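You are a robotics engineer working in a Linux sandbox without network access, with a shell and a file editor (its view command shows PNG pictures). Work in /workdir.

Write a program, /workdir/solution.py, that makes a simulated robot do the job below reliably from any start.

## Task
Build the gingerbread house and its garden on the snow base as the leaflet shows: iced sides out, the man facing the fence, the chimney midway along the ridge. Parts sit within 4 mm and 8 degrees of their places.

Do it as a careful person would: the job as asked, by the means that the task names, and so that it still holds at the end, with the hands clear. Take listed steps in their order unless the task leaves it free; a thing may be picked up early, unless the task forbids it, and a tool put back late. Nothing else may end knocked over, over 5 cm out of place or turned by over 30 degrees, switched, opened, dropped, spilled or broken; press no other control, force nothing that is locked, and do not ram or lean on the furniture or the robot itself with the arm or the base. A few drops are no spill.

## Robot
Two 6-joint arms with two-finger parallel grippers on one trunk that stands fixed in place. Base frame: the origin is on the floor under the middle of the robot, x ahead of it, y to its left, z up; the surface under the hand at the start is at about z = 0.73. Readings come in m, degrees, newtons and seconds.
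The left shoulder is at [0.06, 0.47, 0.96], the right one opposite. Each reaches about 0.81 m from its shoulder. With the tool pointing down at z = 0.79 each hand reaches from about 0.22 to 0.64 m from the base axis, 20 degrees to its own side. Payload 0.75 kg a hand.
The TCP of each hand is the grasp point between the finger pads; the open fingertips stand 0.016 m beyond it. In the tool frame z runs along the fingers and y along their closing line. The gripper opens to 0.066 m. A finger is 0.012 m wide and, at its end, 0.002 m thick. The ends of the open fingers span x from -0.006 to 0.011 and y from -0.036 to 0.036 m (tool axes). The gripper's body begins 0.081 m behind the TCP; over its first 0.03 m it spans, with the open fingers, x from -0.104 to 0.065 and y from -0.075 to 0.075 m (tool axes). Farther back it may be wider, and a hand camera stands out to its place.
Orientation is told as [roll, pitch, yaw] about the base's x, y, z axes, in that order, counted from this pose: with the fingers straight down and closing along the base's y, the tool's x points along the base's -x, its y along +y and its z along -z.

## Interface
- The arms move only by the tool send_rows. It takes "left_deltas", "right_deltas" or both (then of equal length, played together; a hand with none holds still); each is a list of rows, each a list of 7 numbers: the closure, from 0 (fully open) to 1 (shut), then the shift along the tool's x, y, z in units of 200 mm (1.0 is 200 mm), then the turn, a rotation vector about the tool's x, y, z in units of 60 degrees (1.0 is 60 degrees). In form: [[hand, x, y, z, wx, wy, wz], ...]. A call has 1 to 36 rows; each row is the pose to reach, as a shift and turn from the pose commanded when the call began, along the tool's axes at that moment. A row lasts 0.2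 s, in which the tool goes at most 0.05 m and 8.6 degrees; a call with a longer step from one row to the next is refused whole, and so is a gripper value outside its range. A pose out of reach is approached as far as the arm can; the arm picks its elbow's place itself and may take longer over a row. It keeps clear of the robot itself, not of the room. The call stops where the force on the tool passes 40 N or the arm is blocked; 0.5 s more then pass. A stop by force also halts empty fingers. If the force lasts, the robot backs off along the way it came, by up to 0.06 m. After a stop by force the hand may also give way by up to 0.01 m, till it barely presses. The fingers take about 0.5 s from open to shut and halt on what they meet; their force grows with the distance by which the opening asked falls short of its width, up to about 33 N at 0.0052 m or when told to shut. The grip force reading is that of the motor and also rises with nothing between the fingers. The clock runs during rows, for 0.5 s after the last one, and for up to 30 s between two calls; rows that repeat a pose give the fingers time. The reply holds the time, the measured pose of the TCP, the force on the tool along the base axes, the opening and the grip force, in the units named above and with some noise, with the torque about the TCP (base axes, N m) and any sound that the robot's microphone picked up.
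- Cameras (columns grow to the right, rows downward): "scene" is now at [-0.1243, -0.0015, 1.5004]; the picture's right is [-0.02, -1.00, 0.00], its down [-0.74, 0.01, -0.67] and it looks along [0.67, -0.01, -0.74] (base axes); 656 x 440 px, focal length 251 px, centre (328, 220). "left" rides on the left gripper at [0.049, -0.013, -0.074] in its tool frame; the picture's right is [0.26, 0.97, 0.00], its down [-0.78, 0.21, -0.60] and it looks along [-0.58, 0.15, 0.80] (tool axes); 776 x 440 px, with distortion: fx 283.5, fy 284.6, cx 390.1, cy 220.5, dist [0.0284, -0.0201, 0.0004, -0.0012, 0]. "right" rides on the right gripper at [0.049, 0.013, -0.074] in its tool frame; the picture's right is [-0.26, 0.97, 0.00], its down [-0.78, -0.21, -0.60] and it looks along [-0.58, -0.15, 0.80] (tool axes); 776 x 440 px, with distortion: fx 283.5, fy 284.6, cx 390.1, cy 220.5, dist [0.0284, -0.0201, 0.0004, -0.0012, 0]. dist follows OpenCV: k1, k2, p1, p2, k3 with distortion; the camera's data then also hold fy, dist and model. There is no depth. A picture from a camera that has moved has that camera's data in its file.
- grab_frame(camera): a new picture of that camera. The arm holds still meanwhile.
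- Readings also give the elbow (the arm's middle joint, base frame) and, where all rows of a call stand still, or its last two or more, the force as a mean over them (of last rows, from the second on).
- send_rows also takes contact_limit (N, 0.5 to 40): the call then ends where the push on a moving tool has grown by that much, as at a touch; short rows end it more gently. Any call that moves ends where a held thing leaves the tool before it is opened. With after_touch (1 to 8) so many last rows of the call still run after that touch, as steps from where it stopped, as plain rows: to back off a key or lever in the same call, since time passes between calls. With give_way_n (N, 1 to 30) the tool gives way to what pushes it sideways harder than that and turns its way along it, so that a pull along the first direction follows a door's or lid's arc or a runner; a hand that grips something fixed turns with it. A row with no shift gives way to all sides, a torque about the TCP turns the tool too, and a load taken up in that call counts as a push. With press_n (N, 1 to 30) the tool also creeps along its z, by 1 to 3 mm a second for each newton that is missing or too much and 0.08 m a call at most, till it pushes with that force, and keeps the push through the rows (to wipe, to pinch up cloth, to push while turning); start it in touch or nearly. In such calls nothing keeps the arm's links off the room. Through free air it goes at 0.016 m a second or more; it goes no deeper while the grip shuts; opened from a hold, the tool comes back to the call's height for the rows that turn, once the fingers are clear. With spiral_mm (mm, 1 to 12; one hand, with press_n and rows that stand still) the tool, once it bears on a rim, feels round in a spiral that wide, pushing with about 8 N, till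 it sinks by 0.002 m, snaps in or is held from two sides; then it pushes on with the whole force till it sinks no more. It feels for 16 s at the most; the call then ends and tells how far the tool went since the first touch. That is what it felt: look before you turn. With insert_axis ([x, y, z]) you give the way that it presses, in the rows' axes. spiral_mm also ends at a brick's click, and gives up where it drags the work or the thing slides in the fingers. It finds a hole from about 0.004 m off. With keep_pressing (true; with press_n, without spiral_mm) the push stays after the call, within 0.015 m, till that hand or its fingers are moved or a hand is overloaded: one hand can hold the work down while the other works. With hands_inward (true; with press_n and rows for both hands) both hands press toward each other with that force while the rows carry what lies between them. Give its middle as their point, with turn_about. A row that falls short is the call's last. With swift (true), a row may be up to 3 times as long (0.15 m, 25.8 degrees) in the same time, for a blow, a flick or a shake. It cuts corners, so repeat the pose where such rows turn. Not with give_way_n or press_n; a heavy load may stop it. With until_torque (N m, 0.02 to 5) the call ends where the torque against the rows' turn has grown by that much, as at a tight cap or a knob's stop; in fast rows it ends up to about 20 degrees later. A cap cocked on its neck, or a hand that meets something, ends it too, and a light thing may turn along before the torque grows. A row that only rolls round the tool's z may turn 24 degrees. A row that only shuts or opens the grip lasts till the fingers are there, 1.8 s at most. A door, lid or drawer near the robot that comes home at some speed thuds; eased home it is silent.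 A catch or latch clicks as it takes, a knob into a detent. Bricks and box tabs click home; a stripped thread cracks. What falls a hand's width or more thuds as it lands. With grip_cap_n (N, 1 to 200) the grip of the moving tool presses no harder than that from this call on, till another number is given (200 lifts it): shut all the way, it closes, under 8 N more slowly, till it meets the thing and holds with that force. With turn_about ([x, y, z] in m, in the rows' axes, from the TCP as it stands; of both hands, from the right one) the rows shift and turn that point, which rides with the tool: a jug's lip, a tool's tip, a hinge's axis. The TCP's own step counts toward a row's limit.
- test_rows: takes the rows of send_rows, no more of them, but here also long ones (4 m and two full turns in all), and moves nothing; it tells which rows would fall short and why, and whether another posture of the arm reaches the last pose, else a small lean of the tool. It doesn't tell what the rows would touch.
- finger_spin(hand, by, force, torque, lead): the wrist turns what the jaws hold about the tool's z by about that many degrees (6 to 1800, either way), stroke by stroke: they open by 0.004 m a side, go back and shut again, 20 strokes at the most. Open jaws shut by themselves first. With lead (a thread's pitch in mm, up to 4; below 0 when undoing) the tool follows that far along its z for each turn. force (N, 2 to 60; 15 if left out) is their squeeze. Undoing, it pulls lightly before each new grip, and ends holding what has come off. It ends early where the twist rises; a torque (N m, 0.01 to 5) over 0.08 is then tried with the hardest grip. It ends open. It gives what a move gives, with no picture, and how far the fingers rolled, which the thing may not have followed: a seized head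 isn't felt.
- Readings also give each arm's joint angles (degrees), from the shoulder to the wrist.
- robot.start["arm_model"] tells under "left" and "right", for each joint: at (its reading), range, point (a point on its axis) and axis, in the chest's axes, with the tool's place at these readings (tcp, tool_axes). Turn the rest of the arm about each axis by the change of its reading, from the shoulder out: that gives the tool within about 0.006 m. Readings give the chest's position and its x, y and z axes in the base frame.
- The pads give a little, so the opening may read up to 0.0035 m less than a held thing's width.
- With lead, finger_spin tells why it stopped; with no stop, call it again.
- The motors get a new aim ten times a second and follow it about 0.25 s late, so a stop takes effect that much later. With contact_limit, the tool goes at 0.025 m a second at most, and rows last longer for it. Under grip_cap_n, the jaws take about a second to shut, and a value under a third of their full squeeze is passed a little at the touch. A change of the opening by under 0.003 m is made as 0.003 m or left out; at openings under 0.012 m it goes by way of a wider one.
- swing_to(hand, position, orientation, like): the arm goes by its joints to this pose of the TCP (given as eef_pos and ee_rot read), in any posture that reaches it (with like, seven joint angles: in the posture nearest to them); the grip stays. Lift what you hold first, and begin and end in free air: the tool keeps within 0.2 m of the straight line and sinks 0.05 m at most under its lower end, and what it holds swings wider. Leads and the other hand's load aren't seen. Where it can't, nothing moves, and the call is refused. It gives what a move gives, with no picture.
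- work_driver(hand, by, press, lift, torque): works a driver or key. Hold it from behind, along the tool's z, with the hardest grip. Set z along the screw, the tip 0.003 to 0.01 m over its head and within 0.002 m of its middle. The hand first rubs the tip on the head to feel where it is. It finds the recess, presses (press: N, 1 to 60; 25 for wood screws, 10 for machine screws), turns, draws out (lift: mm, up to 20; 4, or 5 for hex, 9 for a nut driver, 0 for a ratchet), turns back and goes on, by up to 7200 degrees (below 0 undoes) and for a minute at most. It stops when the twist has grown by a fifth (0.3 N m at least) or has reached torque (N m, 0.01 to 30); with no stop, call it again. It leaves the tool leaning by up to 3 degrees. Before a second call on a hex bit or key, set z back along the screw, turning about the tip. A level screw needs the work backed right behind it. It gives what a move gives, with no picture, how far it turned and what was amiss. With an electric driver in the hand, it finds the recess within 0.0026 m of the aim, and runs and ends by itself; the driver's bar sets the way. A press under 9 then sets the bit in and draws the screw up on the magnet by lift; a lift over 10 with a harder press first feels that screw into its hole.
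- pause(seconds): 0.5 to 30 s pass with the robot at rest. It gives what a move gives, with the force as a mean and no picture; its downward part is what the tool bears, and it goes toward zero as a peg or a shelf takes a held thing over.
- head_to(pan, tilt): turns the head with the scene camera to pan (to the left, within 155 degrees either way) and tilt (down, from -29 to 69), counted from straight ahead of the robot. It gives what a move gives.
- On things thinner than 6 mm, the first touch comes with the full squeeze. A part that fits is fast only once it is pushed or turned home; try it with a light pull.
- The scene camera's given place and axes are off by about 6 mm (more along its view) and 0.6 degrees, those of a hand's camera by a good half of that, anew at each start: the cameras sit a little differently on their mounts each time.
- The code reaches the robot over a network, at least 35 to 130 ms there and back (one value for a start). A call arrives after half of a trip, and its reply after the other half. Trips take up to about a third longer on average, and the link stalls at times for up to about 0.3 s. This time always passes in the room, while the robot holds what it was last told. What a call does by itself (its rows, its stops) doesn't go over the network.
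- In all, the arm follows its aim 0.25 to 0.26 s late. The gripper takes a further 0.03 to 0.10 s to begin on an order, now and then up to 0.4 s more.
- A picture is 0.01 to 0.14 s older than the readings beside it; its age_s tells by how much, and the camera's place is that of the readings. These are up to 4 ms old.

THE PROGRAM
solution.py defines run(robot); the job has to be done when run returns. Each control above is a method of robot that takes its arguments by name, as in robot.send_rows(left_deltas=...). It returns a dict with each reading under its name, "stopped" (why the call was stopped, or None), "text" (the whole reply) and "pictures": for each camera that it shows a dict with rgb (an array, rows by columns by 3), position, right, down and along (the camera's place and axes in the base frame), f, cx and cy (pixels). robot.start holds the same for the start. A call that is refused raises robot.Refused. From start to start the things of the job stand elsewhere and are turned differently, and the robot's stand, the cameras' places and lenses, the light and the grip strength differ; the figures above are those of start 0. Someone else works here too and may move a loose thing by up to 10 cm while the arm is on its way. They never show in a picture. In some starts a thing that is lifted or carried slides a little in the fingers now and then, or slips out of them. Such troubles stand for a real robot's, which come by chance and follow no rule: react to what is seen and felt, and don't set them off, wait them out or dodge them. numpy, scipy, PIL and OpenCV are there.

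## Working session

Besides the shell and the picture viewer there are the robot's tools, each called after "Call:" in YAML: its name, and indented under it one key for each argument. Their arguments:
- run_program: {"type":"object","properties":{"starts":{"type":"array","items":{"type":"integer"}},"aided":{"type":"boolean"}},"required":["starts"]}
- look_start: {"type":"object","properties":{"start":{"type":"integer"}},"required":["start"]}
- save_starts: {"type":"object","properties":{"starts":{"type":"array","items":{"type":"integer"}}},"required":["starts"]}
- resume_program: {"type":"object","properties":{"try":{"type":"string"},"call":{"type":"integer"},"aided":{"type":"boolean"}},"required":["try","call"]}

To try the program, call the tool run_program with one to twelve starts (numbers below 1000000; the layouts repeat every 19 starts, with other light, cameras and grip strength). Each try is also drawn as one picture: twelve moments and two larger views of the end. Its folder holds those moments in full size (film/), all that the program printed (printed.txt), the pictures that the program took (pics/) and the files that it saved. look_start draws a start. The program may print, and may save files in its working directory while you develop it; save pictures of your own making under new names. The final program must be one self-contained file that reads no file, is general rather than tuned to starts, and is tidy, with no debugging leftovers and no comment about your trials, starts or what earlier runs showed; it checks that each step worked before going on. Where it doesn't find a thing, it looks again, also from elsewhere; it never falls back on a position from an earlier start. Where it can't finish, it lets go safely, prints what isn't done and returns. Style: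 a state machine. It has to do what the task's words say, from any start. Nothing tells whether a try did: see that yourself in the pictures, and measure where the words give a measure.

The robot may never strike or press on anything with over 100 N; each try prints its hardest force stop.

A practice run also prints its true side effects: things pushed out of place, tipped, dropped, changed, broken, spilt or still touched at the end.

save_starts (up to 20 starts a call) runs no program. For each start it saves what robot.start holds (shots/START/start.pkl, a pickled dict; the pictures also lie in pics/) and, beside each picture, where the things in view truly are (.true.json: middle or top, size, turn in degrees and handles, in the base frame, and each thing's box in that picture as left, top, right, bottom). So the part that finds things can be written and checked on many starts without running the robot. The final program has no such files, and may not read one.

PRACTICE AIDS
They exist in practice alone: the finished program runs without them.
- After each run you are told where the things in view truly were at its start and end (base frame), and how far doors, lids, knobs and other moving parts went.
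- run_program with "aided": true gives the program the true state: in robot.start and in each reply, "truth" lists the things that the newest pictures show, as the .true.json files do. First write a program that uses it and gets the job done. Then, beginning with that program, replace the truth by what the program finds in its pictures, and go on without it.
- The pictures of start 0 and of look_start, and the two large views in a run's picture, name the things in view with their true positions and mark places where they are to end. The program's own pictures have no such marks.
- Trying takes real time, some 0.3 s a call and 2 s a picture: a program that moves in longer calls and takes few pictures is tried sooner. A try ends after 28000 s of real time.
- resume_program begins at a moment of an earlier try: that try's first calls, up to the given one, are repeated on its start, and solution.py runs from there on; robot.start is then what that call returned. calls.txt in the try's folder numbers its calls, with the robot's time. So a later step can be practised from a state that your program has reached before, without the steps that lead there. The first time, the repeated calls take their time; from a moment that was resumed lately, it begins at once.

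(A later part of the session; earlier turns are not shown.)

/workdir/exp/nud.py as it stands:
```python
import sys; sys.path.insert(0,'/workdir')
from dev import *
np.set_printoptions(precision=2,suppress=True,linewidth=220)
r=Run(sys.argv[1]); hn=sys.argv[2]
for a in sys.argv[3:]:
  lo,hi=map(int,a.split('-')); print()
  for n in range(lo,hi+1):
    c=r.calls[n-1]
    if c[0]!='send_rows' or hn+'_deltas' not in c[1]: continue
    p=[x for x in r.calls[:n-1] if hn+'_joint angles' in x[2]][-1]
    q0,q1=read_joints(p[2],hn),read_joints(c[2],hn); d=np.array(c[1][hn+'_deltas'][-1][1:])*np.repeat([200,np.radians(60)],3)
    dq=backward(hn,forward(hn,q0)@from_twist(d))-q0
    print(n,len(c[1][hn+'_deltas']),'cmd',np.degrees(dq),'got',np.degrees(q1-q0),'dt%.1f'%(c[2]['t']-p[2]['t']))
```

```bash
cd /workdir; cat dev.py; cat res.py; cat src/d_belief.py
```

```text
import glob,pickle,time,os
_d=os.path.dirname(os.path.abspath(__file__))
for _f in sorted(glob.glob(_d+'/src/[a-z]_*.py')): exec(compile(open(_f).read(),_f,'exec'))
np.set_printoptions(precision=2,suppress=True,linewidth=200)
def save(n,im): cv2.imwrite('/workdir/tmp/'+n,np.ascontiguousarray(im[:,:,::-1]))
def canvas(view,k=2): return cv2.resize(view.rgb.astype(np.uint8),None,fx=k,fy=k,interpolation=cv2.INTER_CUBIC)
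def draw(im,m,k=2):
    px=m.outline.project(m.place)[0]; fit=getattr(m,'fitting',np.zeros(len(px),bool))
    if len(fit)!=len(px): fit=np.zeros(len(px),bool)
    for p,f in zip(px,fit): cv2.circle(im,tuple(int(v) for v in np.rint(((p+.5)*k-.5)*8)),8,(0,255,0) if f else (255,0,255),-1,cv2.LINE_AA,3)
def tile(ims,nc,flip=False):
    ims=[np.ascontiguousarray(i[::-1,::-1]) if flip else i for i in ims]
    while len(ims)%nc: ims.append(ims[0]*0)
    return np.vstack([np.hstack(ims[r:r+nc]) for r in range(0,len(ims),nc)])
def info(m): return 'q%.2f s%.0f/%.0f z%.1f'%(m.quality,m.support,m.expected_support,getattr(m,'surprise',-1))
def brief(M): return np.r_[M[:3,3],np.degrees(to_twist(M)[3:])]
def rectify(v,CO,ext,res,z=0):
    U,V=np.meshgrid(np.arange(ext[0],ext[1],res),np.arange(ext[3],ext[2],-res)); pc=carry(CO,np.stack([U,V,U*0+z],-1))
    uv=v.pixels(pc).astype(np.float32); uv[(pc[...,2]<10)|(np.abs(pc[...,:2]).max(-1)>1.7*pc[...,2])]=-10
    return cv2.remap(v.rgb.astype(np.uint8),uv[...,0],uv[...,1],cv2.INTER_CUBIC)
def grid(im,ext,res,step=10):
    im=np.ascontiguousarray(im); o=im.copy()
    for u in np.arange(np.ceil(ext[0]/step)*step,ext[1],step):
        x=int(round((u-ext[0])/res)); cv2.line(o,(x,0),(x,9999),(0,255,255),1)
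        for a in (im,o): cv2.putText(a,'%d'%u,(x+2,12),0,0.4,(255,255,0),1)
    for w in np.arange(np.ceil(ext[2]/step)*step,ext[3],step):
        y=int(round((ext[3]-w)/res)); cv2.line(o,(0,y),(9999,y),(0,255,255),1)
        for a in (im,o): cv2.putText(a,'%d'%w,(2,y-2),0,0.4,(255,255,0),1)
    return cv2.addWeighted(im,0.7,o,0.3,0)
import json
class Run:
    def __init__(s,name):
        s.name=name; s.L=pickle.load(open(f'/workdir/runs/{name}/log.pkl','rb')); s.calls=s.L['calls']; s.obs=s.L['obs']
        fs=sorted([f for f in glob.glob(f'/workdir/runs/{name}/pics/*.png') if '/000_' not in f],key=lambda f:int(f.split('/')[-1].split('_')[0]))
        s.files=dict(zip([i+1 for i,c in enumerate(s.calls) if c[0]=='grab_frame'][::-1],fs[::-1]))
    def camera(s,n): return s.calls[n-1][1]['camera']
    def picture(s,n): return dict(s.calls[n-1][2]['pictures'][s.camera(n)],rgb=cv2.imread(s.files[n])[:,:,::-1] if n in s.files else np.zeros((440,656 if s.camera(n)=="scene" else 776,3)))
    def view(s,n): return View(s.picture(n))
    def state(s,n): return [x for x in s.L['states'] if x[2]<n][-1][:2]
    def snaps(s): return list(s.L['snaps'])
    def builder(s,n,name=None):
        key=[k for k in s.L['snaps'] if k[0]<=n and name in (None,k[1])][-1]
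        return restore(s.L['snaps'][key],None,lambda who,k: s.view(k) if k else None)
print=builtins.print
np.set_printoptions(precision=2,suppress=True,linewidth=200)
"""res.py RUN call [state] [max_calls] [extra.py]: builds solution.py to resume at that snapshot"""
import sys,pickle,base64,os
run,n=sys.argv[1],int(sys.argv[2]); state=sys.argv[3] if len(sys.argv)>3 else 'choose'
L=pickle.load(open(f'/workdir/runs/{run}/log.pkl','rb')); key=[k for k in L['snaps'] if k[0]<=n and k[1]==state][-1]
s='RESUME=(%r,%r)\nMAX_CALLS=%s\n'%(base64.b64encode(L['snaps'][key]),state,sys.argv[4] if len(sys.argv)>4 else 1600)
if len(sys.argv)>5: s+=open(sys.argv[5]).read()
open('/workdir/tmp/x.py','w').write(s); os.system('/workdir/build.sh tmp/x.py'); print(key,len(s))
# ---------------------------------------------------------------- what is believed to be where

class Belief:
    """One Kalman filter over the errors of the arms, the cameras and all things' places."""

    def __init__(self):
        self.frames, self.covariance = [], np.zeros((0, 0))

    def enrol(self, frame):
        self.frames.append(frame)
        self.covariance = np.pad(self.covariance, (0, 6))
        return slice(len(self.covariance) - 6, len(self.covariance))

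    def loosen(self, frame, noise, memory=1.0):
        self.covariance[frame.rows] *= memory
        self.covariance[:, frame.rows] *= memory
        self.covariance[frame.rows, frame.rows] += noise

    def link(self, observer, frame):
        """How all errors twist a frame, in its own axes, as the observer sees it."""
        return adjoint(inverse(frame.world())) @ (frame.influence() - observer.influence())

    def doubt(self, observer, frame):
        link = self.link(observer, frame)
        return link @ self.covariance @ link.T + spread(0.1, 0.04)

    def absorb(self, observer, frame, place, prior, posterior):
        """Takes in that the frame's place was refined from the prior to the posterior."""
        gain = self.covariance @ self.link(observer, frame).T @ np.linalg.inv(prior)
        for _ in range(3):
            errors = gain @ to_twist(inverse(inverse(observer.world()) @ frame.world()) @ place)
            for other in self.frames:
                other.correct(errors[other.rows])
        self.covariance -= gain @ (prior - posterior) @ gain.T
        self.covariance = (self.covariance + self.covariance.T) / 2


class Frame:
    """A pose that rides on a parent frame (or on the room) and is known within some spread."""

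    def __init__(self, belief, parent, local, doubt):
        self.belief, self.rows = belief, belief.enrol(self)
        self.settle(parent, local, doubt)

    def settle(self, parent, local, doubt, pivot=np.eye(4)):
        self.parent, self.local = parent, local
        self.belief.loosen(self, about(pivot, doubt), memory=0.0)

    def world(self):
        return self.local if self.parent is None else self.parent.world() @ self.local

    def twists(self):
        return adjoint(self.world())

    def influence(self):
        out = np.zeros((6, len(self.belief.covariance))) if self.parent is None else self.parent.influence()
        out[:, self.rows] = self.twists()
        return out

    def correct(self, error):
        self.local = self.local @ from_twist(error)


class Joints(Frame):
    """An arm's end, by its joint readings and their unknown offsets."""

    def __init__(self, belief, hand):
        super().__init__(belief, None, np.eye(4), np.diag(np.radians([1.2, 2, 2.2, 2, 2.2, 2]) ** 2))
        self.hand, self.read, self.offset = hand, np.zeros(6), np.zeros(6)

    def world(self):
        return forward(self.hand, self.read + self.offset)

    def twists(self):
        return joint_twists(self.hand, self.read + self.offset)

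    def correct(self, error):
        self.offset = self.offset + error


class Thing(Frame):
    def __init__(self, belief, name, pieces, parent, local, doubt):
        super().__init__(belief, parent, local, doubt)
        self.name, self.pieces, self.located = name, pieces, True
        self.hull = Hull(np.vstack([piece.cloud(5.0) for piece in pieces]))
        self.middle = (self.hull.skin.min(0) + self.hull.skin.max(0)) / 2

    def centre(self):
        return carry(self.world(), self.middle)
```

```bash
cd /workdir; sed -n 120,176p src/z_dev.py; grep -n "TRUE_UP\|RELEASE\|ALIGN\|INSERT\|INSPECT" runs/021_start17/trace.txt | cut -c1-60 | head -40
```

```text
        LOG['states'].append((name, self.spot and self.spot.name, TAP.n))
        if name in ('choose', 'steer', 'back_off', 'examine', 'scan', 'inspect', 'post') and not globals().get('DRY'): LOG['snaps'].setdefault((TAP.n, name), _snapshot(self))
        if name in ('note_drop', 'hand_over', 'set_down', 'press') or name == 'survey' and TAP.n: NOTES.append('%d %s %s' % (TAP.n, name[:4], self.part and self.part.name[:5]))
        r = old(self, *a)
        if r and r.__name__ == 'approach': print('    grasp', self.hand.name, _brief(self.grasp.tool), round(self.grasp.cost, 1), 'final' * self.grasp.final, self.part.centre())
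        if name in ('grip', 'post', 'align', 'insert') and self.hand.held: print('    held', _brief(inverse(self.hand.grasp.tool @ shift(*TIP)) @ inverse(self.part.local) @ shift(*TIP)), round(self.hand.opening, 1))
        if name == 'inspect' and self.part.parent is self.world.base:
            mine = carry(self.part.local, self.part.middle) - carry(self.spot.nearest(self.part.local), self.part.middle)
            print('    RESULT', self.spot.name, self.spot.done, 'jams', self.jams, np.array(self.spot.error(self.part, self.world.base)), mine, 'true', _true_error(self.spot, TRUTH.get('now', [])))
            if not self.spot.done or self.jams > 2: NOTES.append('%d %s j%d%s' % (TAP.n, self.spot.name[:10], self.jams, '' if self.spot.done else ' BAD'))
        if name == 'review': print('    errors', [(s.name[:9], *np.round(s.error(s.part, self.world.base), 1).tolist()) for s in self.spots if s.part])
        if name in ('take_bearings', 'slide_base'): print('    base', _brief(self.world.base.world()), [(t['centre'], t['yaw']) for t in TRUTH.get('now', []) if 'base' in t['name']][:1])
        if TAP.n > globals().get('MAX_CALLS', 1600): return None
        return r
    state.__name__ = name
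    setattr(Builder, name, state)


def _wrap_short():
    old = Builder.short_of_seat
    def short(self):
        r = old(self); seat = self.seat() @ shift(*self.spot.lead)
        print('      seat #%d' % TAP.n, _brief(inverse(seat) @ self.part.world() @ shift(*self.spot.lead)), LOG['calls'][-1][2].get(self.hand.name + '_contact_force', ''))
        return r
    Builder.short_of_seat = short
    old_line = Builder.line_up
    def line_up(self, point):
        n = TAP.n; miss = lambda: carry(inverse(self.seat()) @ self.part.world(), point) - point
        a = miss(); old_line(self, point); print('      line_up #%d' % TAP.n, TAP.n - n, a, miss())
    Builder.line_up = line_up


def run(robot):
    global TAP
    TAP = Tap(robot); _wrap_observe(); _wrap_short()
    src = Builder.__dict__
    names = list(src)
    for name in names[names.index('survey'):]:
        if callable(src[name]) and not name.startswith('_'): _wrap_state(name)
    if 'RESUME' in globals():
        b = restore(base64.b64decode(RESUME[0]), TAP); first = getattr(b, RESUME[1])
        for h in b.world.hands.values(): b.rig.look(h)
    else:
        b = Builder(TAP); first = b.survey
    try:
        b.run(globals().get('dev_setup', lambda b: None)(b) or first)
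    except Exception:
        print(traceback.format_exc()); NOTES.append(traceback.format_exc()[-300:])
    finally:
        try:
            TAP.grab_frame(camera='scene')
            errs = {s.name: _true_error(s, TRUTH.get('now', [])) for s in b.spots}
            for k, e in errs.items(): print('FINAL', k, e)
            bad = [k[:10] for k, e in errs.items() if e is not None and np.linalg.norm(e[:3]) < 60 and (np.linalg.norm(e[:3]) > 4 or abs(e[3]) > 8 or abs(e[4] - 45 * ('roof' in k)) > 8)]
        except Exception: bad = ['?']
        pickle.dump(LOG, open('log.pkl', 'wb'))
        builtins.print('NOTES', '; '.join(NOTES)[-700:]); builtins.print('OFF', bad, 'calls', TAP.n, 't', TAP.t, 'real %.0f cpu %.0f' % (time.time() - _T0, time.process_time()))
94:ALIGN [left lollipop] call 96 t=194 real=277 cpu=31
100:INSERT [left lollipop] call 100 t=199 real=284 cpu=31
108:TRUE_UP [left lollipop] call 104 t=203 real=295 cpu=32
112:RELEASE [left lollipop] call 107 t=204 real=302 cpu=33
113:INSPECT [left lollipop] call 109 t=208 real=311 cpu=33
133:ALIGN [left lollipop] call 125 t=232 real=351 cpu=37
139:INSERT [left lollipop] call 135 t=241 real=366 cpu=38
146:TRUE_UP [left lollipop] call 138 t=244 real=374 cpu=39
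150:RELEASE [left lollipop] call 146 t=250 real=391 cpu=40
151:INSPECT [left lollipop] call 148 t=254 real=399 cpu=40
171:ALIGN [left lollipop] call 165 t=273 real=431 cpu=44
177:INSERT [left lollipop] call 170 t=278 real=439 cpu=45
186:ALIGN [left lollipop] call 175 t=288 real=465 cpu=45
192:INSERT [left lollipop] call 182 t=294 real=477 cpu=46
199:TRUE_UP [left lollipop] call 185 t=296 real=484 cpu=47
203:RELEASE [left lollipop] call 188 t=298 real=491 cpu=47
204:INSPECT [left lollipop] call 190 t=302 real=497 cpu=47
224:ALIGN [left lollipop] call 205 t=324 real=535 cpu=52
230:INSERT [left lollipop] call 215 t=333 real=549 cpu=52
239:ALIGN [left lollipop] call 220 t=343 real=580 cpu=53
245:INSERT [left lollipop] call 230 t=351 real=595 cpu=53
254:TRUE_UP [left lollipop] call 235 t=359 real=621 cpu=54
264:RELEASE [left lollipop] call 259 t=377 real=685 cpu=56
265:INSPECT [left lollipop] call 261 t=381 real=692 cpu=56
304:ALIGN [left lollipop] call 290 t=447 real=788 cpu=67
310:INSERT [left lollipop] call 294 t=451 real=796 cpu=67
318:TRUE_UP [left lollipop] call 298 t=456 real=806 cpu=68
328:RELEASE [left lollipop] call 322 t=472 real=866 cpu=69
329:INSPECT [left lollipop] call 324 t=476 real=877 cpu=69
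349:ALIGN [left lollipop] call 343 t=504 real=923 cpu=74
355:INSERT [left lollipop] call 351 t=512 real=936 cpu=74
363:TRUE_UP [left lollipop] call 355 t=515 real=944 cpu=75
367:RELEASE [left lollipop] call 363 t=521 real=963 cpu=76
368:INSPECT [left lollipop] call 365 t=525 real=971 cpu=76
398:ALIGN [right lollipop] call 398 t=578 real=1063 cpu=83
404:INSERT [right lollipop] call 403 t=583 real=1073 cpu=84
411:TRUE_UP [right lollipop] call 406 t=585 real=1081 cpu=84
415:RELEASE [right lollipop] call 411 t=588 real=1091 cpu=84
416:INSPECT [right lollipop] call 413 t=592 real=1098 cpu=84
437:ALIGN [left lollipop] call 429 t=608 real=1127 cpu=87
```

```bash
cd /workdir; sed -n 254,272p runs/021_start17/trace.txt | cut -c1-170; python3 exp/nud.py 021_start17 left 232-259 296-322 2>&1 | head -50;  python3 exp/nud.py 021_start17 right 232-259 400-411 | head -40
```

```text
TRUE_UP [left lollipop] call 235 t=359 real=621 cpu=54
      line_up #241 6 [3.5 0.7 0.2] [-0.6 -0.2 -0.9]
      base ok | #242l e63 q0.96 s146 z0.8 d0.3/0.0 | #243r e68 q0.94 s226 z0.2 d0.1/0.0
      lollipop NO | #242l e-9 q0.11 s16 z0.4 d0.1/0.1 | #243r e-1 q0.14 s1 z0.1 d0.0/0.0
      line_up #249 6 [-0.6  0.3 -1. ] [-2.6  1.5 -1.6]
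      base ok | #250l e61 q0.95 s149 z0.6 d0.1/0.0 | #251r e68 q0.94 s226 z0.1 d0.0/0.0
      lollipop NO | #250l e-9 q0.10 s15 z0.9 d0.2/0.3
      line_up #257 6 [-2.9  1.5 -1.8] [-3.5  0.5 -1.7]
      base ok | #258l e63 q0.96 s154 z0.6 d0.3/0.0 | #259r e69 q0.95 s225 z0.1 d0.0/0.0
      lollipop NO | #258l e-10 q0.08 s16 z0.2 d0.0/0.0 | #259r e-2 q0.00 s2 z0.0 d0.0/0.0
RELEASE [left lollipop] call 259 t=377 real=685 cpu=56
INSPECT [left lollipop] call 261 t=381 real=692 cpu=56
      base ok | #262l e60 q0.94 s154 z0.6 d0.3/0.0 | #263r e69 q0.95 s226 z0.2 d0.1/0.0
      lollipop NO | #262l e-13 q0.20 s17 z2.4 d9.0/13.8 | #263r e-11 q0.00 s13 z0.0 d0.0/0.0
    RESULT left lollipop False jams 2 [0. 0.] [0. 0. 0.] true [  3.1   7.2 -14.5   0.   81. ]
CHOOSE [left lollipop] call 263 t=381 real=694 cpu=57
BEGIN_SEARCH [left lollipop] call 263 t=381 real=694 cpu=57
      mat ok | #266s e32 q0.92 s50 z1.7 d18.5/0.7
      base ok | #266s e15 q0.62 s52 z2.9 d2.8/0.3

232 3 cmd [ 0.24  0.32  0.06  0.01 -0.02 -0.21] got [ 0.02  0.1  -0.1  -0.38  0.05  0.31] dt1.7
233 14 cmd [ 0.   0.   0.   0.3 -0.  -0. ] got [-0.16  0.24  0.04  0.41  0.02 -0.69] dt3.4
236 1 cmd [ 0.   -0.   -0.    0.58  0.57 -0.  ] got [-0.14  0.02 -0.02  0.47  0.16 -0.01] dt1.6
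237 1 cmd [ 0.   -0.    0.    0.58  0.37 -0.01] got [-0.05  0.01  0.02  0.33  0.43  0.2 ] dt1.0
238 1 cmd [-0.    0.   -0.    0.58 -0.43 -0.01] got [-0.02 -0.01  0.09  0.78 -0.09 -0.19] dt1.5
239 1 cmd [ 0.    0.   -0.    0.56 -0.14 -0.  ] got [-0.01  0.04 -0.06  0.49  0.19 -0.  ] dt0.7
240 1 cmd [ 0.   -0.    0.    0.17 -0.23  0.  ] got [ 0.01 -0.02  0.09  0.32 -0.29 -0.19] dt0.8
241 1 cmd [ 0.   -0.    0.   -0.41 -0.13 -0.  ] got [ 0.01  0.01  0.    0.01 -0.01  0.2 ] dt0.8
244 1 cmd [-0.   -0.    0.   -0.27 -0.   -0.  ] got [ 0.12  0.03  0.   -0.31 -0.22 -0.01] dt1.6
245 1 cmd [ 0.    0.   -0.   -0.33  0.46  0.  ] got [ 0.17 -0.01  0.07 -0.7  -0.12  0.71] dt0.8
246 1 cmd [ 0.    0.   -0.   -0.29  0.07  0.  ] got [-0.17  0.   -0.05 -0.11  0.7  -0.31] dt0.7
247 1 cmd [-0.   -0.    0.    0.61 -0.84  0.01] got [ 0.18 -0.04  0.14  0.59 -0.56 -0.51] dt0.8
248 1 cmd [ 0.    0.    0.   -0.87 -0.19 -0.01] got [ 0.3   0.04  0.01 -0.62 -0.3   0.19] dt0.8
249 1 cmd [-0.    0.   -0.   -0.57  0.02 -0.  ] got [ 0.02  0.   -0.01 -0.1  -0.03 -0.  ] dt0.7
252 1 cmd [ 0.   -0.    0.   -0.57  0.03 -0.  ] got [ 0.26  0.    0.02 -1.   -0.08  0.3 ] dt1.5
253 1 cmd [ 0.   -0.    0.   -0.57  0.47 -0.  ] got [ 0.14 -0.01 -0.   -0.58 -0.    0.21] dt0.7
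254 1 cmd [ 0.   -0.    0.   -0.58  0.13  0.01] got [-0.01 -0.    0.01 -0.02  0.   -0.1 ] dt0.8
255 1 cmd [-0.    0.   -0.   -0.58  0.11  0.01] got [ 0.25 -0.03  0.04 -0.88 -0.01  0.29] dt0.8
256 1 cmd [ 0.   -0.   -0.   -0.58  0.08  0.01] got [ 0.27 -0.01  0.02 -0.89  0.02  0.2 ] dt1.0
257 1 cmd [ 0.   -0.    0.   -0.58  0.06  0.01] got [ 0.04 -0.01 -0.04 -0.29  0.41 -0.1 ] dt0.7
```

```bash
cd /workdir; python3 exp/nud.py 021_start17 right 296-322 | head -24;  python3 exp/nud.py 021_start17 left 136-146 400-411 | head -40; sed -n 318,327p runs/021_start17/trace.txt | cut -c1-150
```

```text
296 8 cmd [-0.01  0.67 -0.64  0.7  -0.36 -0.87] got [ 0.05  0.38  0.12  0.69 -0.61 -0.92] dt2.2
299 1 cmd [-0.    0.    0.   -0.61  0.45  0.01] got [ 0.01  0.13  0.01 -0.28  0.14 -0.08] dt1.4
300 1 cmd [-0.   -0.    0.   -0.04 -0.54 -0.01] got [ 0.02 -0.   -0.02 -0.12 -0.04 -0.1 ] dt0.8
301 1 cmd [-0.   -0.    0.   -0.07 -0.16 -0.  ] got [ 0.    0.02 -0.02  0.   -0.01 -0.  ] dt0.7
302 1 cmd [-0.    0.   -0.   -0.09 -0.14 -0.  ] got [ 0.11  0.01  0.    0.02 -0.38 -0.09] dt0.8
303 1 cmd [ 0.    0.   -0.   -0.47 -0.03  0.  ] got [ 0.05  0.02 -0.09 -0.32 -0.02  0.3 ] dt0.8
304 1 cmd [ 0.    0.   -0.   -0.55 -0.03  0.  ] got [ 0.09 -0.   -0.1  -0.49 -0.09  0.21] dt0.7
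307 1 cmd [ 0.   -0.    0.   -0.58  0.4   0.01] got [ 0.03  0.01 -0.18 -0.61  0.23 -0.02] dt1.4
308 1 cmd [-0.   -0.    0.   -0.57 -0.47  0.  ] got [ 0.17  0.01 -0.32 -1.37  0.07  0.92] dt0.7
309 1 cmd [-0.    0.    0.   -0.57 -0.13  0.  ] got [ 0.02 -0.01 -0.01 -0.2  -0.03  0.01] dt0.8
310 1 cmd [-0.   -0.   -0.   -0.57 -0.12 -0.  ] got [ 0.02 -0.01  0.01 -0.12 -0.07 -0.22] dt0.8
311 1 cmd [-0.    0.    0.   -0.57 -0.09 -0.  ] got [ 0.1   0.04 -0.2  -0.91 -0.17  0.19] dt0.8
312 1 cmd [-0.   -0.   -0.   -0.57  0.45 -0.01] got [ 0.01 -0.02  0.01 -0.16 -0.02 -0.27] dt0.7
315 1 cmd [ 0.   -0.    0.   -0.58  0.1   0.01] got [-0.01  0.   -0.28 -1.12  0.51  0.09] dt1.7
316 1 cmd [ 0.    0.   -0.   -0.29 -0.01 -0.  ] got [-0.01 -0.    0.   -0.03  0.01 -0.12] dt0.8
317 1 cmd [-0.   -0.    0.   -0.24 -0.   -0.  ] got [ 0.01 -0.02  0.06  0.03 -0.05 -0.28] dt0.8
318 1 cmd [ 0.   -0.    0.   -0.23 -0.03 -0.  ] got [-0.01 -0.    0.01 -0.01  0.02 -0.12] dt0.8
319 1 cmd [ 0.    0.   -0.   -0.2  -0.03 -0.  ] got [ 0.03 -0.06 -0.02 -0.8  -0.09  0.4 ] dt0.8
320 1 cmd [ 0.   -0.    0.    0.45  0.07  0.  ] got [-0.    0.   -0.01  0.    0.03 -0.  ] dt0.8

136 11 cmd [ 0.23  1.09  0.2  -0.55 -1.28 -0.12] got [ 0.12  0.85  0.11 -0.49 -0.93 -0.18] dt2.8
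139 1 cmd [0.   0.   0.   0.41 0.44 0.  ] got [ 0.03  0.03  0.03  0.3  -0.04 -0.01] dt1.6
140 1 cmd [-0.   -0.    0.   -0.47  0.03  0.  ] got [ 0.02 -0.    0.17 -0.22 -0.02 -0.03] dt0.8
141 1 cmd [-0.   -0.    0.   -0.01 -0.57 -0.  ] got [ 0.02  0.04  0.05 -0.03 -0.01  0.01] dt0.8
142 1 cmd [ 0.    0.   -0.   -0.03 -0.31 -0.  ] got [ 0.07  0.11 -0.05 -0.18 -0.02  0.19] dt0.7
143 1 cmd [ 0.    0.    0.   -0.04 -0.29 -0.  ] got [ 0.02  0.01 -0.01  0.06 -0.21 -0.01] dt0.8
144 1 cmd [-0.    0.   -0.   -0.13 -0.1  -0.  ] got [-0.02  0.09 -0.05  0.01  0.02  0.03] dt0.8

402 2 cmd [ 0.34 -0.    0.72 -0.92 -1.39  1.96] got [ 0.44  0.15  0.58 -1.09 -1.22  2.12] dt1.5
403 1 cmd [-0.    0.   -0.   -0.17 -0.18 -0.  ] got [-0.01  0.13  0.31  0.1  -0.8   0.08] dt0.8
404 10 cmd [-0.05  1.03  0.16  1.45 -1.04 -1.26] got [-0.1   0.9   0.19  1.3  -0.69 -1.18] dt2.5
407 1 cmd [ 0.    0.   -0.    0.12 -0.2   0.  ] got [ 0.01  0.06 -0.03  0.   -0.01 -0.  ] dt1.4
408 1 cmd [ 0.    0.   -0.    0.19 -0.22  0.  ] got [-0.01  0.05 -0.08  0.11  0.   -0.19] dt0.7
409 1 cmd [ 0.   -0.    0.    0.13 -0.14  0.  ] got [ 0.02  0.03 -0.   -0.12 -0.17  0.58] dt0.8
TRUE_UP [left lollipop] call 298 t=456 real=806 cpu=68
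      line_up #304 6 [ 0.7 -0.1  0.1] [ 1.4  0.8 -1.9]
      base ok | #305l e50 q0.90 s91 z0.3 d0.1/0.0 | #306r e47 q0.93 s68 z0.7 d0.4/0.1
      lollipop ok | #305l e7 q0.79 s6 z0.7 d0.2/1.8 | #306r e26 q0.79 s37 z0.6 d0.1/1.8
      line_up #312 6 [ 1.3  0.5 -2. ] [ 1.5  0.5 -2.3]
      base ok | #313l e46 q0.86 s92 z1.4 d0.4/0.0 | #314r e47 q0.92 s72 z0.9 d0.5/0.0
      lollipop ok | #313l e2 q0.48 s7 z0.8 d0.5/0.5 | #314r e15 q0.63 s36 z1.2 d0.4/0.4
      line_up #320 6 [ 1.4  0.4 -2.1] [-0.2 -0.4 -2.6]
      base ok | #321l e48 q0.88 s94 z0.3 d0.1/0.0 | #322r e46 q0.91 s73 z0.6 d0.3/0.1
      lollipop ok | #321l e3 q0.62 s8 z2.0 d2.6/6.4 | #322r e22 q0.87 s37 z2.7 d3.2/6.2
```

```bash
cd /workdir; grep -n "FINGERS\|PALM\|ARM\b\|class FingerTip" src/*.py | head -20; sed -n '/^def lollipop_shape/,/^def /p;/^def base_shape/,/^def /p' src/b_shapes.py; sed -n '/^class FingerTip/,$p' src/b_shapes.py
```

```text
src/a_geometry.py:103:UPPER_ARM, FOREARM, WRIST_TO_TCP = np.array([59.55, 0, 300]), 300.0, 199.7
src/a_geometry.py:106:FINGERS_DOWN = np.diag([-1.0, 1, -1])
src/a_geometry.py:115:    elbow = SHOULDER[hand] + frames[1] @ UPPER_ARM
src/a_geometry.py:116:    wrist = elbow + frames[2][:, 2] * FOREARM
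src/a_geometry.py:135:    upper, kink = np.linalg.norm(UPPER_ARM), np.arctan2(UPPER_ARM[0], UPPER_ARM[2])
src/a_geometry.py:136:    cosine = (wrist @ wrist - upper ** 2 - FOREARM ** 2) / (2 * upper * FOREARM)
src/a_geometry.py:141:            - np.arctan2(FOREARM * np.sin(bend), upper + FOREARM * cosine))
src/b_shapes.py:192:class FingerTip(Hull):
src/b_shapes.py:208:FINGERS = {side: finger(side) for side in (-1, 1)}
src/b_shapes.py:209:PALM = [block((-22, 20), (-76, 76), (-105, -76)), block((-38, 30), (-30, 30), (-140, -80)),
src/b_shapes.py:212:ARM = [block((-32, 32), (-32, 32), (-200, 20)), block((-28, 28), (-54, 54), (-330, -190))]
src/e_world.py:55:    return [(tool, PALM)] + [(tool @ shift(y=side * opening / 2), FINGERS[side]) for side in (-1, 1)]
src/e_world.py:102:            solids.append((pose(np.c_[np.cross(axes[2], axes[3]), axes[2], axes[3]], points[3]), ARM))
src/f_motion.py:19:    tool, model = pose(turned @ FINGERS_DOWN, np.array(reply[hand + "_eef_pos"]) * 1000), forward(hand, q)
src/g_planning.py:22:    tool = shift(*point + Z * height) @ turn(Z, outward + swivel) @ pose(FINGERS_DOWN)
src/g_planning.py:31:    tool = turn(Z, azimuth) @ turn(Y, elevation - 90 - slant) @ turn(Z, 180 * overhand) @ pose(FINGERS_DOWN)
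src/g_planning.py:522:                      @ pose(FINGERS_DOWN) @ shift(*-TIP))
src/g_planning.py:545:    free = {side: [point for point in points if built.clearance([(shift(*point), FINGERS[1][:1])]) > 0]
src/h_builder.py:3:PARKED = {name: shift(250, side * 520, 1050) @ pose(FINGERS_DOWN) for name, side in zip(HANDS, (1, -1))}
def lollipop_shape():
    """Its origin is the middle of the ball and its stick runs along -z."""
    band = Slab(disc(0, 0, 11.5, 32), -3, 3, WHITE, marks=[(RED, disc(0, 0, 10.5, 32))], both_faces=True)
    return [Ball(10.85, RED), band, Slab(disc(0, 0, 2), -58, -10, STICK)]


def base_shape():
def base_shape():
    outline = mirrored(arc(123, -97, 15, -90, 0, 6), arc(123, 97, 15, 0, 90, 6))
    holes, marks = [rectangle(-36, -52, 19.6, 8)], []
    for s in (-1, 1):
        holes += [rectangle(s * 45, 35, 8, 53.6), rectangle(s * 102, -40, 29.6, 8),
                  rectangle(s * 56, -95, 45.6, 8), disc(s * 108, 70, 2.7, 8)]
        marks += [(RED, disc(s * 108, 70, 8)), (WHITE, disc(s * 108, 70, 4))]
    marks += [(PINK, disc(2 * (-1) ** k, -22 - 19 * k, 7)) for k in range(5)]
    return [Slab(outline, -12, 0, WHITE, holes, marks, flank=SHADE, step=2.5),
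            Slab(outline, -16, -12, RED, step=4)]


def rack_shape(length, width, slots):
class FingerTip(Hull):
    """A finger's end with its three sharp edges, by which a hand's camera is calibrated."""

    def __init__(self, side, opening):
        near = np.array([8.86, side * (opening / 2 + 0.2), 16])
        far = np.array([-1.51, side * (opening / 2 + 0.07), 16])
        outer, inner = np.array([0.187, side * 0.469, -1]), np.array([-0.334, side * 0.085, -1])
        super().__init__([near, far, near + 50 * outer, far + 50 * inner, near + (9, side * 4.3, -50)])
        runs = ((near, outer, range(3, 25)), (far, inner, range(2, 36)), (near, (far - near) / 10, range(2, 9)))
        self.points = np.array([start + k * way for start, way, steps in runs for k in steps])
        self.tangents = np.array([way for _, way, steps in runs for _ in steps])

    def edges(self, eye):
        return self.points, self.tangents


FINGERS = {side: finger(side) for side in (-1, 1)}
PALM = [block((-22, 20), (-76, 76), (-105, -76)), block((-38, 30), (-30, 30), (-140, -80)),
        block((20, 68), (-36, 36), (-105, -68)), block((-120, -38), (-25, 25), (-142, -88)),
        block((-36, 36), (-36, 36), (-235, -140))]
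ARM = [block((-32, 32), (-32, 32), (-200, 20)), block((-28, 28), (-54, 54), (-330, -190))]
PLATFORM = [block((-100, 180), (-600, 600), (700, 836))]

# A plate's x runs across it, its y up and its z out of the iced face.


def plate(outline, colour=BROWN, **details):
    return [Slab(outline, -3, 3, colour, **details)]


def tab(half):
    return [(half - 2, -11), (half, -7), (half, 0)]


def wall_shape():
    outline = mirrored(tab(26), [(56, 0), (56, 66), (46.2, 66), (44.2, 62), (44.2, 33), (35.8, 33),
                                 (35.8, 62), (33.8, 66)])
    marks = [(WHITE, disc(x, 8.7, 2, 8)) for x in range(-30, 31, 10)]
    for x in (-16, 16):
        marks.append((WHITE, rectangle(x, 34, 20, 24)))
        marks += [(YELLOW, rectangle(x + a, 34 + b, 7, 9)) for a in (-4.5, 4.5) for b in (-5.5, 5.5)]
    return plate(outline, marks=marks)


def gable_shape(front):
    down, out = np.array([1, -1]) / np.sqrt(2), np.array([1, 1]) / np.sqrt(2)
    peg = [(0, 118) + a * down + b * out
           for a, b in ((57, 0), (57, 6), (55, 10), (39, 10), (37, 6), (37, 0))]
    door = [arc(0, 31, 14, 90, 0, 7), [(14, 0)]] if front else []
    outline = mirrored(*door, [(38.8, 0), (40.8, 4), (40.8, 33), (49.2, 33), (49.2, 4), (51.2, 0),
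                               (60, 0), (60, 58)], peg, [(0, 118)])
    marks = [(WHITE, stroke([(s * 35.5, 75), (0, 110)], 2.6)) for s in (-1, 1)]
    if front:
        marks.append((WHITE, stroke(np.vstack([(17.3, 3), arc(0, 31, 17.3, 0, 180, 13), (-17.3, 3)]), 2.4)))
        marks.append((RED, mirrored([(0, 64.3), (3, 68)], arc(5.5, 78, 5.6, -40, 140, 7), [(0, 79.5)])))
        marks += [(GREEN, disc(x, y, 3.2, 8)) for x in (-28, 28) for y in (11, 25, 39, 53)]
    else:
        marks += [(WHITE, disc(0, 72, 13, 24)), (YELLOW, disc(0, 72, 11, 24)),
                  (WHITE, rectangle(0, 72, 24, 2.2)), (WHITE, rectangle(0, 72, 2.2, 24))]
    return plate(outline, marks=marks, both_faces=not front)


def roof_shape():
    holes = [rectangle(x, 45, 8.4, 21.6) for x in (-40, 40)]
    marks = [(RED, disc(x, 76, 3.5, 10)) for x in (-48, -34, 34, 48)]
    for row in range(4):
        marks += [(WHITE, stroke(arc(x, 66 - 16 * row, 9, 180, 360), 2))
                  for x in (range(-45, 46, 18) if row % 2 else range(-36, 37, 18))]
    return plate(rectangle(0, 46, 116, 92), holes=holes, marks=marks)


def tree_shape(forked):
    tiers = [(28, 0), (28, 3), (17.5, 21), (21.5, 21), (11.5, 40), (15, 40)]
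    marks = [(WHITE, disc(s * x, y, 2.2, 8)) for s in (-1, 1) for x, y in ((18, 7), (12, 27), (9, 45))]
    if forked:
        outline = mirrored(tab(14), tiers, [(8, 55), (6, 55), (4.2, 51), (4.2, 28)])
    else:
        outline = mirrored([(4.2, 28.5), (4.2, 4), (6.2, 0)], tiers, [(0, 72)])
        marks.append((YELLOW, disc(0, 58, 3, 10)))
    return plate(outline, GREEN, marks=marks, both_faces=True)


def man_shape():
    outline = mirrored(tab(9), [(14, 0), (14, 8), (9, 17), (9, 27)], arc(14.5, 32, 5, -90, 90, 5),
                       [(7, 37)], arc(0, 46.5, 9.5, -50, 90, 8))
    marks = [(WHITE, rectangle(x, 32, 2, 8)) for x in (-14, 14)]
    marks += [(RED, disc(0, y, 2.2, 8)) for y in (23.5, 32)]
    marks += [(WHITE, disc(x, 50, 1.5, 8)) for x in (-3.5, 3.5)]
    marks.append((WHITE, stroke(arc(0, 46.8, 5.2, 205, 335, 6), 1.7)))
    return plate(outline, marks=marks)


def fence_shape():
    outline = mirrored(tab(22), [(32.5, 0)], [(32.5 - 6.5 * k, (26, 33)[k % 2]) for k in range(6)])
    marks = [(WHITE, rectangle(x, 16.2, 3.3, 25.5)) for x in range(-26, 27, 13)]
    return plate(outline, marks=marks + [(WHITE, rectangle(0, 16, 61, 3.3))])


def chimney_shape():
    joints = [(0, 39.7, 30, 3.6), (0, 30.8, 30, 1.8), (0, 21.8, 30, 1.8), (0, 26, 1.8, 9),
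              (-8, 35, 1.8, 9), (8, 35, 1.8, 9)]
    return [Slab(mirrored([(0, 13), (13, 0), (16, 0), (16, 42)]), -12, 12, BROWN,
                 marks=[(WHITE, rectangle(*joint)) for joint in joints], both_faces=True)]


def lollipop_shape():
    """Its origin is the middle of the ball and its stick runs along -z."""
    band = Slab(disc(0, 0, 11.5, 32), -3, 3, WHITE, marks=[(RED, disc(0, 0, 10.5, 32))], both_faces=True)
    return [Ball(10.85, RED), band, Slab(disc(0, 0, 2), -58, -10, STICK)]


def base_shape():
    outline = mirrored(arc(123, -97, 15, -90, 0, 6), arc(123, 97, 15, 0, 90, 6))
    holes, marks = [rectangle(-36, -52, 19.6, 8)], []
    for s in (-1, 1):
        holes += [rectangle(s * 45, 35, 8, 53.6), rectangle(s * 102, -40, 29.6, 8),
                  rectangle(s * 56, -95, 45.6, 8), disc(s * 108, 70, 2.7, 8)]
        marks += [(RED, disc(s * 108, 70, 8)), (WHITE, disc(s * 108, 70, 4))]
    marks += [(PINK, disc(2 * (-1) ** k, -22 - 19 * k, 7)) for k in range(5)]
    return [Slab(outline, -12, 0, WHITE, holes, marks, flank=SHADE, step=2.5),
            Slab(outline, -16, -12, RED, step=4)]


def rack_shape(length, width, slots):
    return [Slab(rectangle(0, 0, length, width), -14, 0, WHITE, slots, flank=SHADE, step=3)]
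```

```bash
cd /workdir; for s in 0 17; do awk '/^ALIGN/{p=1} /^TRUE_UP|^STEER|^POST/{p=0} p' runs/021_start$s/trace.txt | grep -E "^ALIGN|line_up|seat #" | awk '/^ALIGN/{printf "\n%s ",$5; q=0; next} /line_up/{q=1; sub(/.*line_up/,"LU"); printf "%s | ", $0; next} q{sub(/ *seat /,""); sub(/\] \[.*/,"]"); printf "%s ", $0}' | sed 's/  */ /g' | cut -c1-230; done
```

```text
106 LU #113 2 [-0.1 0.6 11.7] [ 0.1 0.3 11.7] | #113 [ 0.1 0.3 11.7 0.1 0.3 0.1] #114 [-0.7 2. 6.7 0.2 0.3 -0.1] #115 [-0.9 2.4 1. 0.2 0.2 0. ] #116 [ 0.8 0.5 -1.8 -0.2 -0.1 -0.1] #118 [ 0.2 0.6 -1.9 0.5 0.7 -0.4] 
144 LU #151 3 [ 0.4 -1.9 11.4] [ 0.1 0.2 11.6] | #151 [ 0.1 0.2 11.6 0. 0.2 -0.3] #152 [ 3.4 3.9 8.4 0.5 -0.8 0.3] #153 [ 3.8 5.7 7.8 1. -0.8 -0.2] #154 [ 4.5 4.7 6. 0.9 -0.7 -0.1] #156 [ 2.3 2.5 8.4 -0.8 1.3 0. ] 
156 LU #166 6 [ 1. -0.5 12.5] [ 0.1 1.4 13.1] | #166 [ 0.1 1.4 13.1 0.3 -0.2 -0.2] #167 [-0.9 1. 4.1 0.2 0. -0. ] #168 [-1.5 -0.5 -2.1 -0.2 0.1 0.1] #170 [-1.4 -0.6 -1.5 -0.1 -0.1 0.2] 
203 LU #208 1 [-0.6 0.4 11.4] [ 0.1 -0.2 11.2] | #208 [ 0.1 -0.2 11.2 -0.1 -0.1 -0. ] #209 [ 0.2 -0.3 2.1 -0.2 -0.2 -0. ] #210 [ 0. -0.1 -1.4 -0. -0.2 -0. ] #212 [ 0.3 -0. -1.5 0.1 -0.3 0.1] 
234 LU #241 3 [-0.6 -0.4 10.6] [-0.2 0.3 10.6] | #241 [-0.2 0.3 10.6 -0.1 -0.3 0.2] #242 [-2.4 4. 8.5 0.6 0.5 -0.1] #243 [-4.3 5.8 8. 1.1 0.8 0.2] #245 [-1.6 3. 8.7 -1.8 -2. 0.1] 
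245 LU #255 6 [-0.4 -0.1 11.3] [ 0.5 -0.6 9.9] | #255 [ 0.5 -0.6 9.9 -0.4 0.2 -0.4] #256 [-0.2 5. 8.4 1.1 0.3 0. ] #257 [-1.3 4.1 6.8 0.7 0.5 -0.1] #259 [ 1.2 2.6 8.7 -0.6 -2.2 -0.3] 
259 LU #265 2 [ 0.2 0.7 12.2] [-0.1 0.3 11.1] | #265 [-0.1 0.3 11.1 0.1 0.5 -0.6] #266 [ 0.9 2.9 8.4 0.7 0.2 -0. ] #267 [-2.4 2.6 5.7 0.8 0.4 0. ] #269 [ 0.4 2.9 8.6 0.7 -2.4 0. ] 
269 
277 LU #284 3 [ 0.3 0.8 11.9] [ 0.2 -0.2 10.1] | #284 [ 0.2 -0.2 10.1 0. -0.4 0.3] #285 [-1. -0.5 1.8 0.1 0.1 0. ] #286 [-1.2 -0.7 -1.4 0. 0.2 0.2] #288 [-0.7 -0.8 -1.6 0.1 -0. 0.3] 
311 LU #321 6 [ 0.1 0.7 11. ] [-0. -1.9 10. ] | #321 [-0. -1.9 10. -0.4 -0.2 0.2] #322 [-2.2 3.7 7.9 0.9 0.2 0.2] #323 [-1.7 3.1 7.1 0.7 0.4 -0.2] #325 [-0.4 -2.1 8.3 -4.5 -0.5 0. ] 
325 LU #330 0 [-0.2 0.2 11.8] [-0.2 0.2 11.8] | #330 [-0.2 0.2 11.8 0.2 0.2 0.1] #331 [-0.2 2.5 4.8 0.4 -0.1 -0.2] #332 [ 0.3 -1.3 -2.8 -0.2 -0.1 -0.1] #334 [ 0.6 -1.2 -2.4 0.1 0. -0.1] 
356 LU #366 6 [-0. -1.3 11.6] [0.3 0.6 8.4] | #366 [ 0.3 0.6 8.4 0. -0.1 -0.1] #367 [ 4.3 -1.9 7.6 -0.7 -0.9 0. ] #368 [ 3.6 -1.9 6.2 -0.3 -1. -0.4] #370 [ 4.1 -2.5 6.9 -0.1 -0.4 -0.3] 
370 LU #380 6 [-0.4 0.5 12. ] [ 0.5 0.2 10.2] | #380 [ 0.5 0.2 10.2 -0.2 0. 0.3] #381 [ 4.7 -0.5 6.3 -0.2 -0.7 -0.3] #382 [ 5.6 -2.7 5.3 -0.5 -1.2 -0. ] #383 [-1. -5.1 1. -0.2 -0. -0.3] #384 [ 0.5 -5.8 0.6 -0.3 -0.4 -0.6] #386 [-0
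441 LU #452 6 [ 0.8 0.6 12.7] [ 0.7 -0.1 9.5] | #452 [ 0.7 -0.1 9.5 -0.2 0.1 -0.2] #453 [ 1.7 0.1 1.1 -0.2 -0. 0.1] #454 [ 0.8 0. -0.7 -0.1 0. 0.1] #456 [ 0.7 -0. -0.3 -0.1 0. -0.1] 
514 LU #524 6 [ 1.7 -0.6 12.8] [-1.2 0.2 14. ] | 

96 LU #100 0 [-0.1 -0.2 11. ] [-0.1 -0.2 11. ] | #100 [-0.1 -0.2 11. -0.1 0.1 0.4] #101 [ 1.5 1.4 2.2 0. -0.1 -0.4] #102 [ 2.3 0.9 -2.1 -0.2 -0.4 -0.4] #104 [-1.3 -1.7 -3.7 -1.8 1.9 -0.6] 
125 LU #135 6 [ 1.1 -0.3 9.5] [ 0.3 -0.2 7.9] | #135 [ 0.3 -0.2 7.9 -0.3 -0.2 -0.4] #136 [-0.8 0.2 0.2 0. 0.1 0.1] #138 [-0.6 0. 0.2 -0. 0.1 0.2] 
165 LU #170 1 [-0.4 0.5 11. ] [ 0.1 -0.1 11.2] | #170 [ 0.1 -0.1 11.2 0.2 -0.1 -0.1] #171 [ 1.6 -5. 8. -1.1 -0.5 0.1] #172 [ 0.4 -4.9 7.6 -1. -0.4 -0.1] #173 [ 0.6 -4. 6.7 -0.7 -0.2 -0.1] #175 [ 1.7 -2.6 8.5 0.5 -1.5 0.7] 
175 LU #182 3 [-0.3 0.7 10.1] [0.2 0. 9.1] | #182 [ 0.2 0. 9.1 -0.2 -0. 0.1] #183 [ 0.1 1.9 -0.7 0.4 0.1 0. ] #185 [-0.1 2. -0.8 -0.1 0.1 0. ] 
205 LU #215 6 [-0. 0.6 10.8] [-0.3 -0.2 10.5] | #215 [-0.3 -0.2 10.5 -0.4 0.1 0.5] #216 [ 0.8 5.5 7.2 1. -0.5 0.1] #217 [ 1.5 7. 7. 1.5 -0.5 -0.1] #218 [ 1. 3.8 5.3 0.8 -0.1 -0.2] #220 [0.2 3.6 8. 0.6 0.7 0. ] 
220 LU #230 6 [ 0.8 1.1 12.3] [-1.1 -0.1 9.1] | #230 [-1.1 -0.1 9.1 0.2 0.3 -0.4] #231 [ 3.2 2.6 2.9 0.8 -0.2 -0.6] #232 [ 4. 2.4 2.5 0.6 -0.4 -0.6] #233 [ 3.9 1.1 0.3 0.4 -0.1 -0.4] #235 [ 3.7 1.3 0.2 0.5 -0.2 -0.2] 
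290 LU #294 0 [ 0. 0.1 12.8] [ 0. 0.1 12.8] | #294 [ 0. 0.1 12.8 0.1 0.4 0.2] #295 [ 0.7 0.8 4.5 0.1 -0.3 -0. ] #296 [ 1.4 0.3 0.6 -0.2 -0.5 -0.1] #298 [ 1.2 -0.3 0.1 -0.2 -0.5 -0.9] 
343 LU #351 4 [ 1.1 1.4 10.5] [-0.3 0.1 10.3] | #351 [-0.3 0.1 10.3 -0. 0. 0.1] #352 [-1.2 0.1 3.1 -0.3 0.1 -0.1] #353 [-0.5 0.8 -1.7 0.1 -0. -0.3] #355 [-0.4 0.6 -1.6 0.3 -0.3 -0.2] 
398 LU #403 1 [-0.9 0.5 10.2] [ 0.2 -0.1 8. ] | #403 [ 0.2 -0.1 8. -0. -0.1 -0.3] #404 [-0.9 -0. -1.9 0.2 0.2 -0.2] #406 [-0.5 0.3 -2.1 0.5 -0.2 0.5] 
429 LU #439 6 [ 0.5 -0.3 10.7] [ 1.7 -1.1 8.6] | #439 [ 1.7 -1.1 8.6 -0.5 -0.1 -0.2] #440 [-0. 0.1 0. 0. 0. -0.2] #442 [ 0. 0. 0.2 0. 0.1 -0.1] 
461 LU #466 1 [ 0.8 -0.2 10.8] [ 0.1 0.2 10.3] | #466 [ 0.1 0.2 10.3 0.1 -0. -0.1] #467 [-0.8 1.3 1.5 0.4 0. 0.2] #468 [-0.8 -0.6 -1.1 -0.1 -0.1 -0.1] #470 [-0.6 -0.7 -1.2 0.1 -0.2 -0.1] 
496 LU #506 6 [ 0.5 -0.6 11.2] [-0.3 0.5 8. ] | #506 [-0.3 0.5 8. 0.7 -0.2 0.3] #507 [ 0.5 -1.1 -0.7 -0.1 0.5 -0. ] #509 [-0.1 -0.3 -1.2 0.1 0.7 -0. ] 
```

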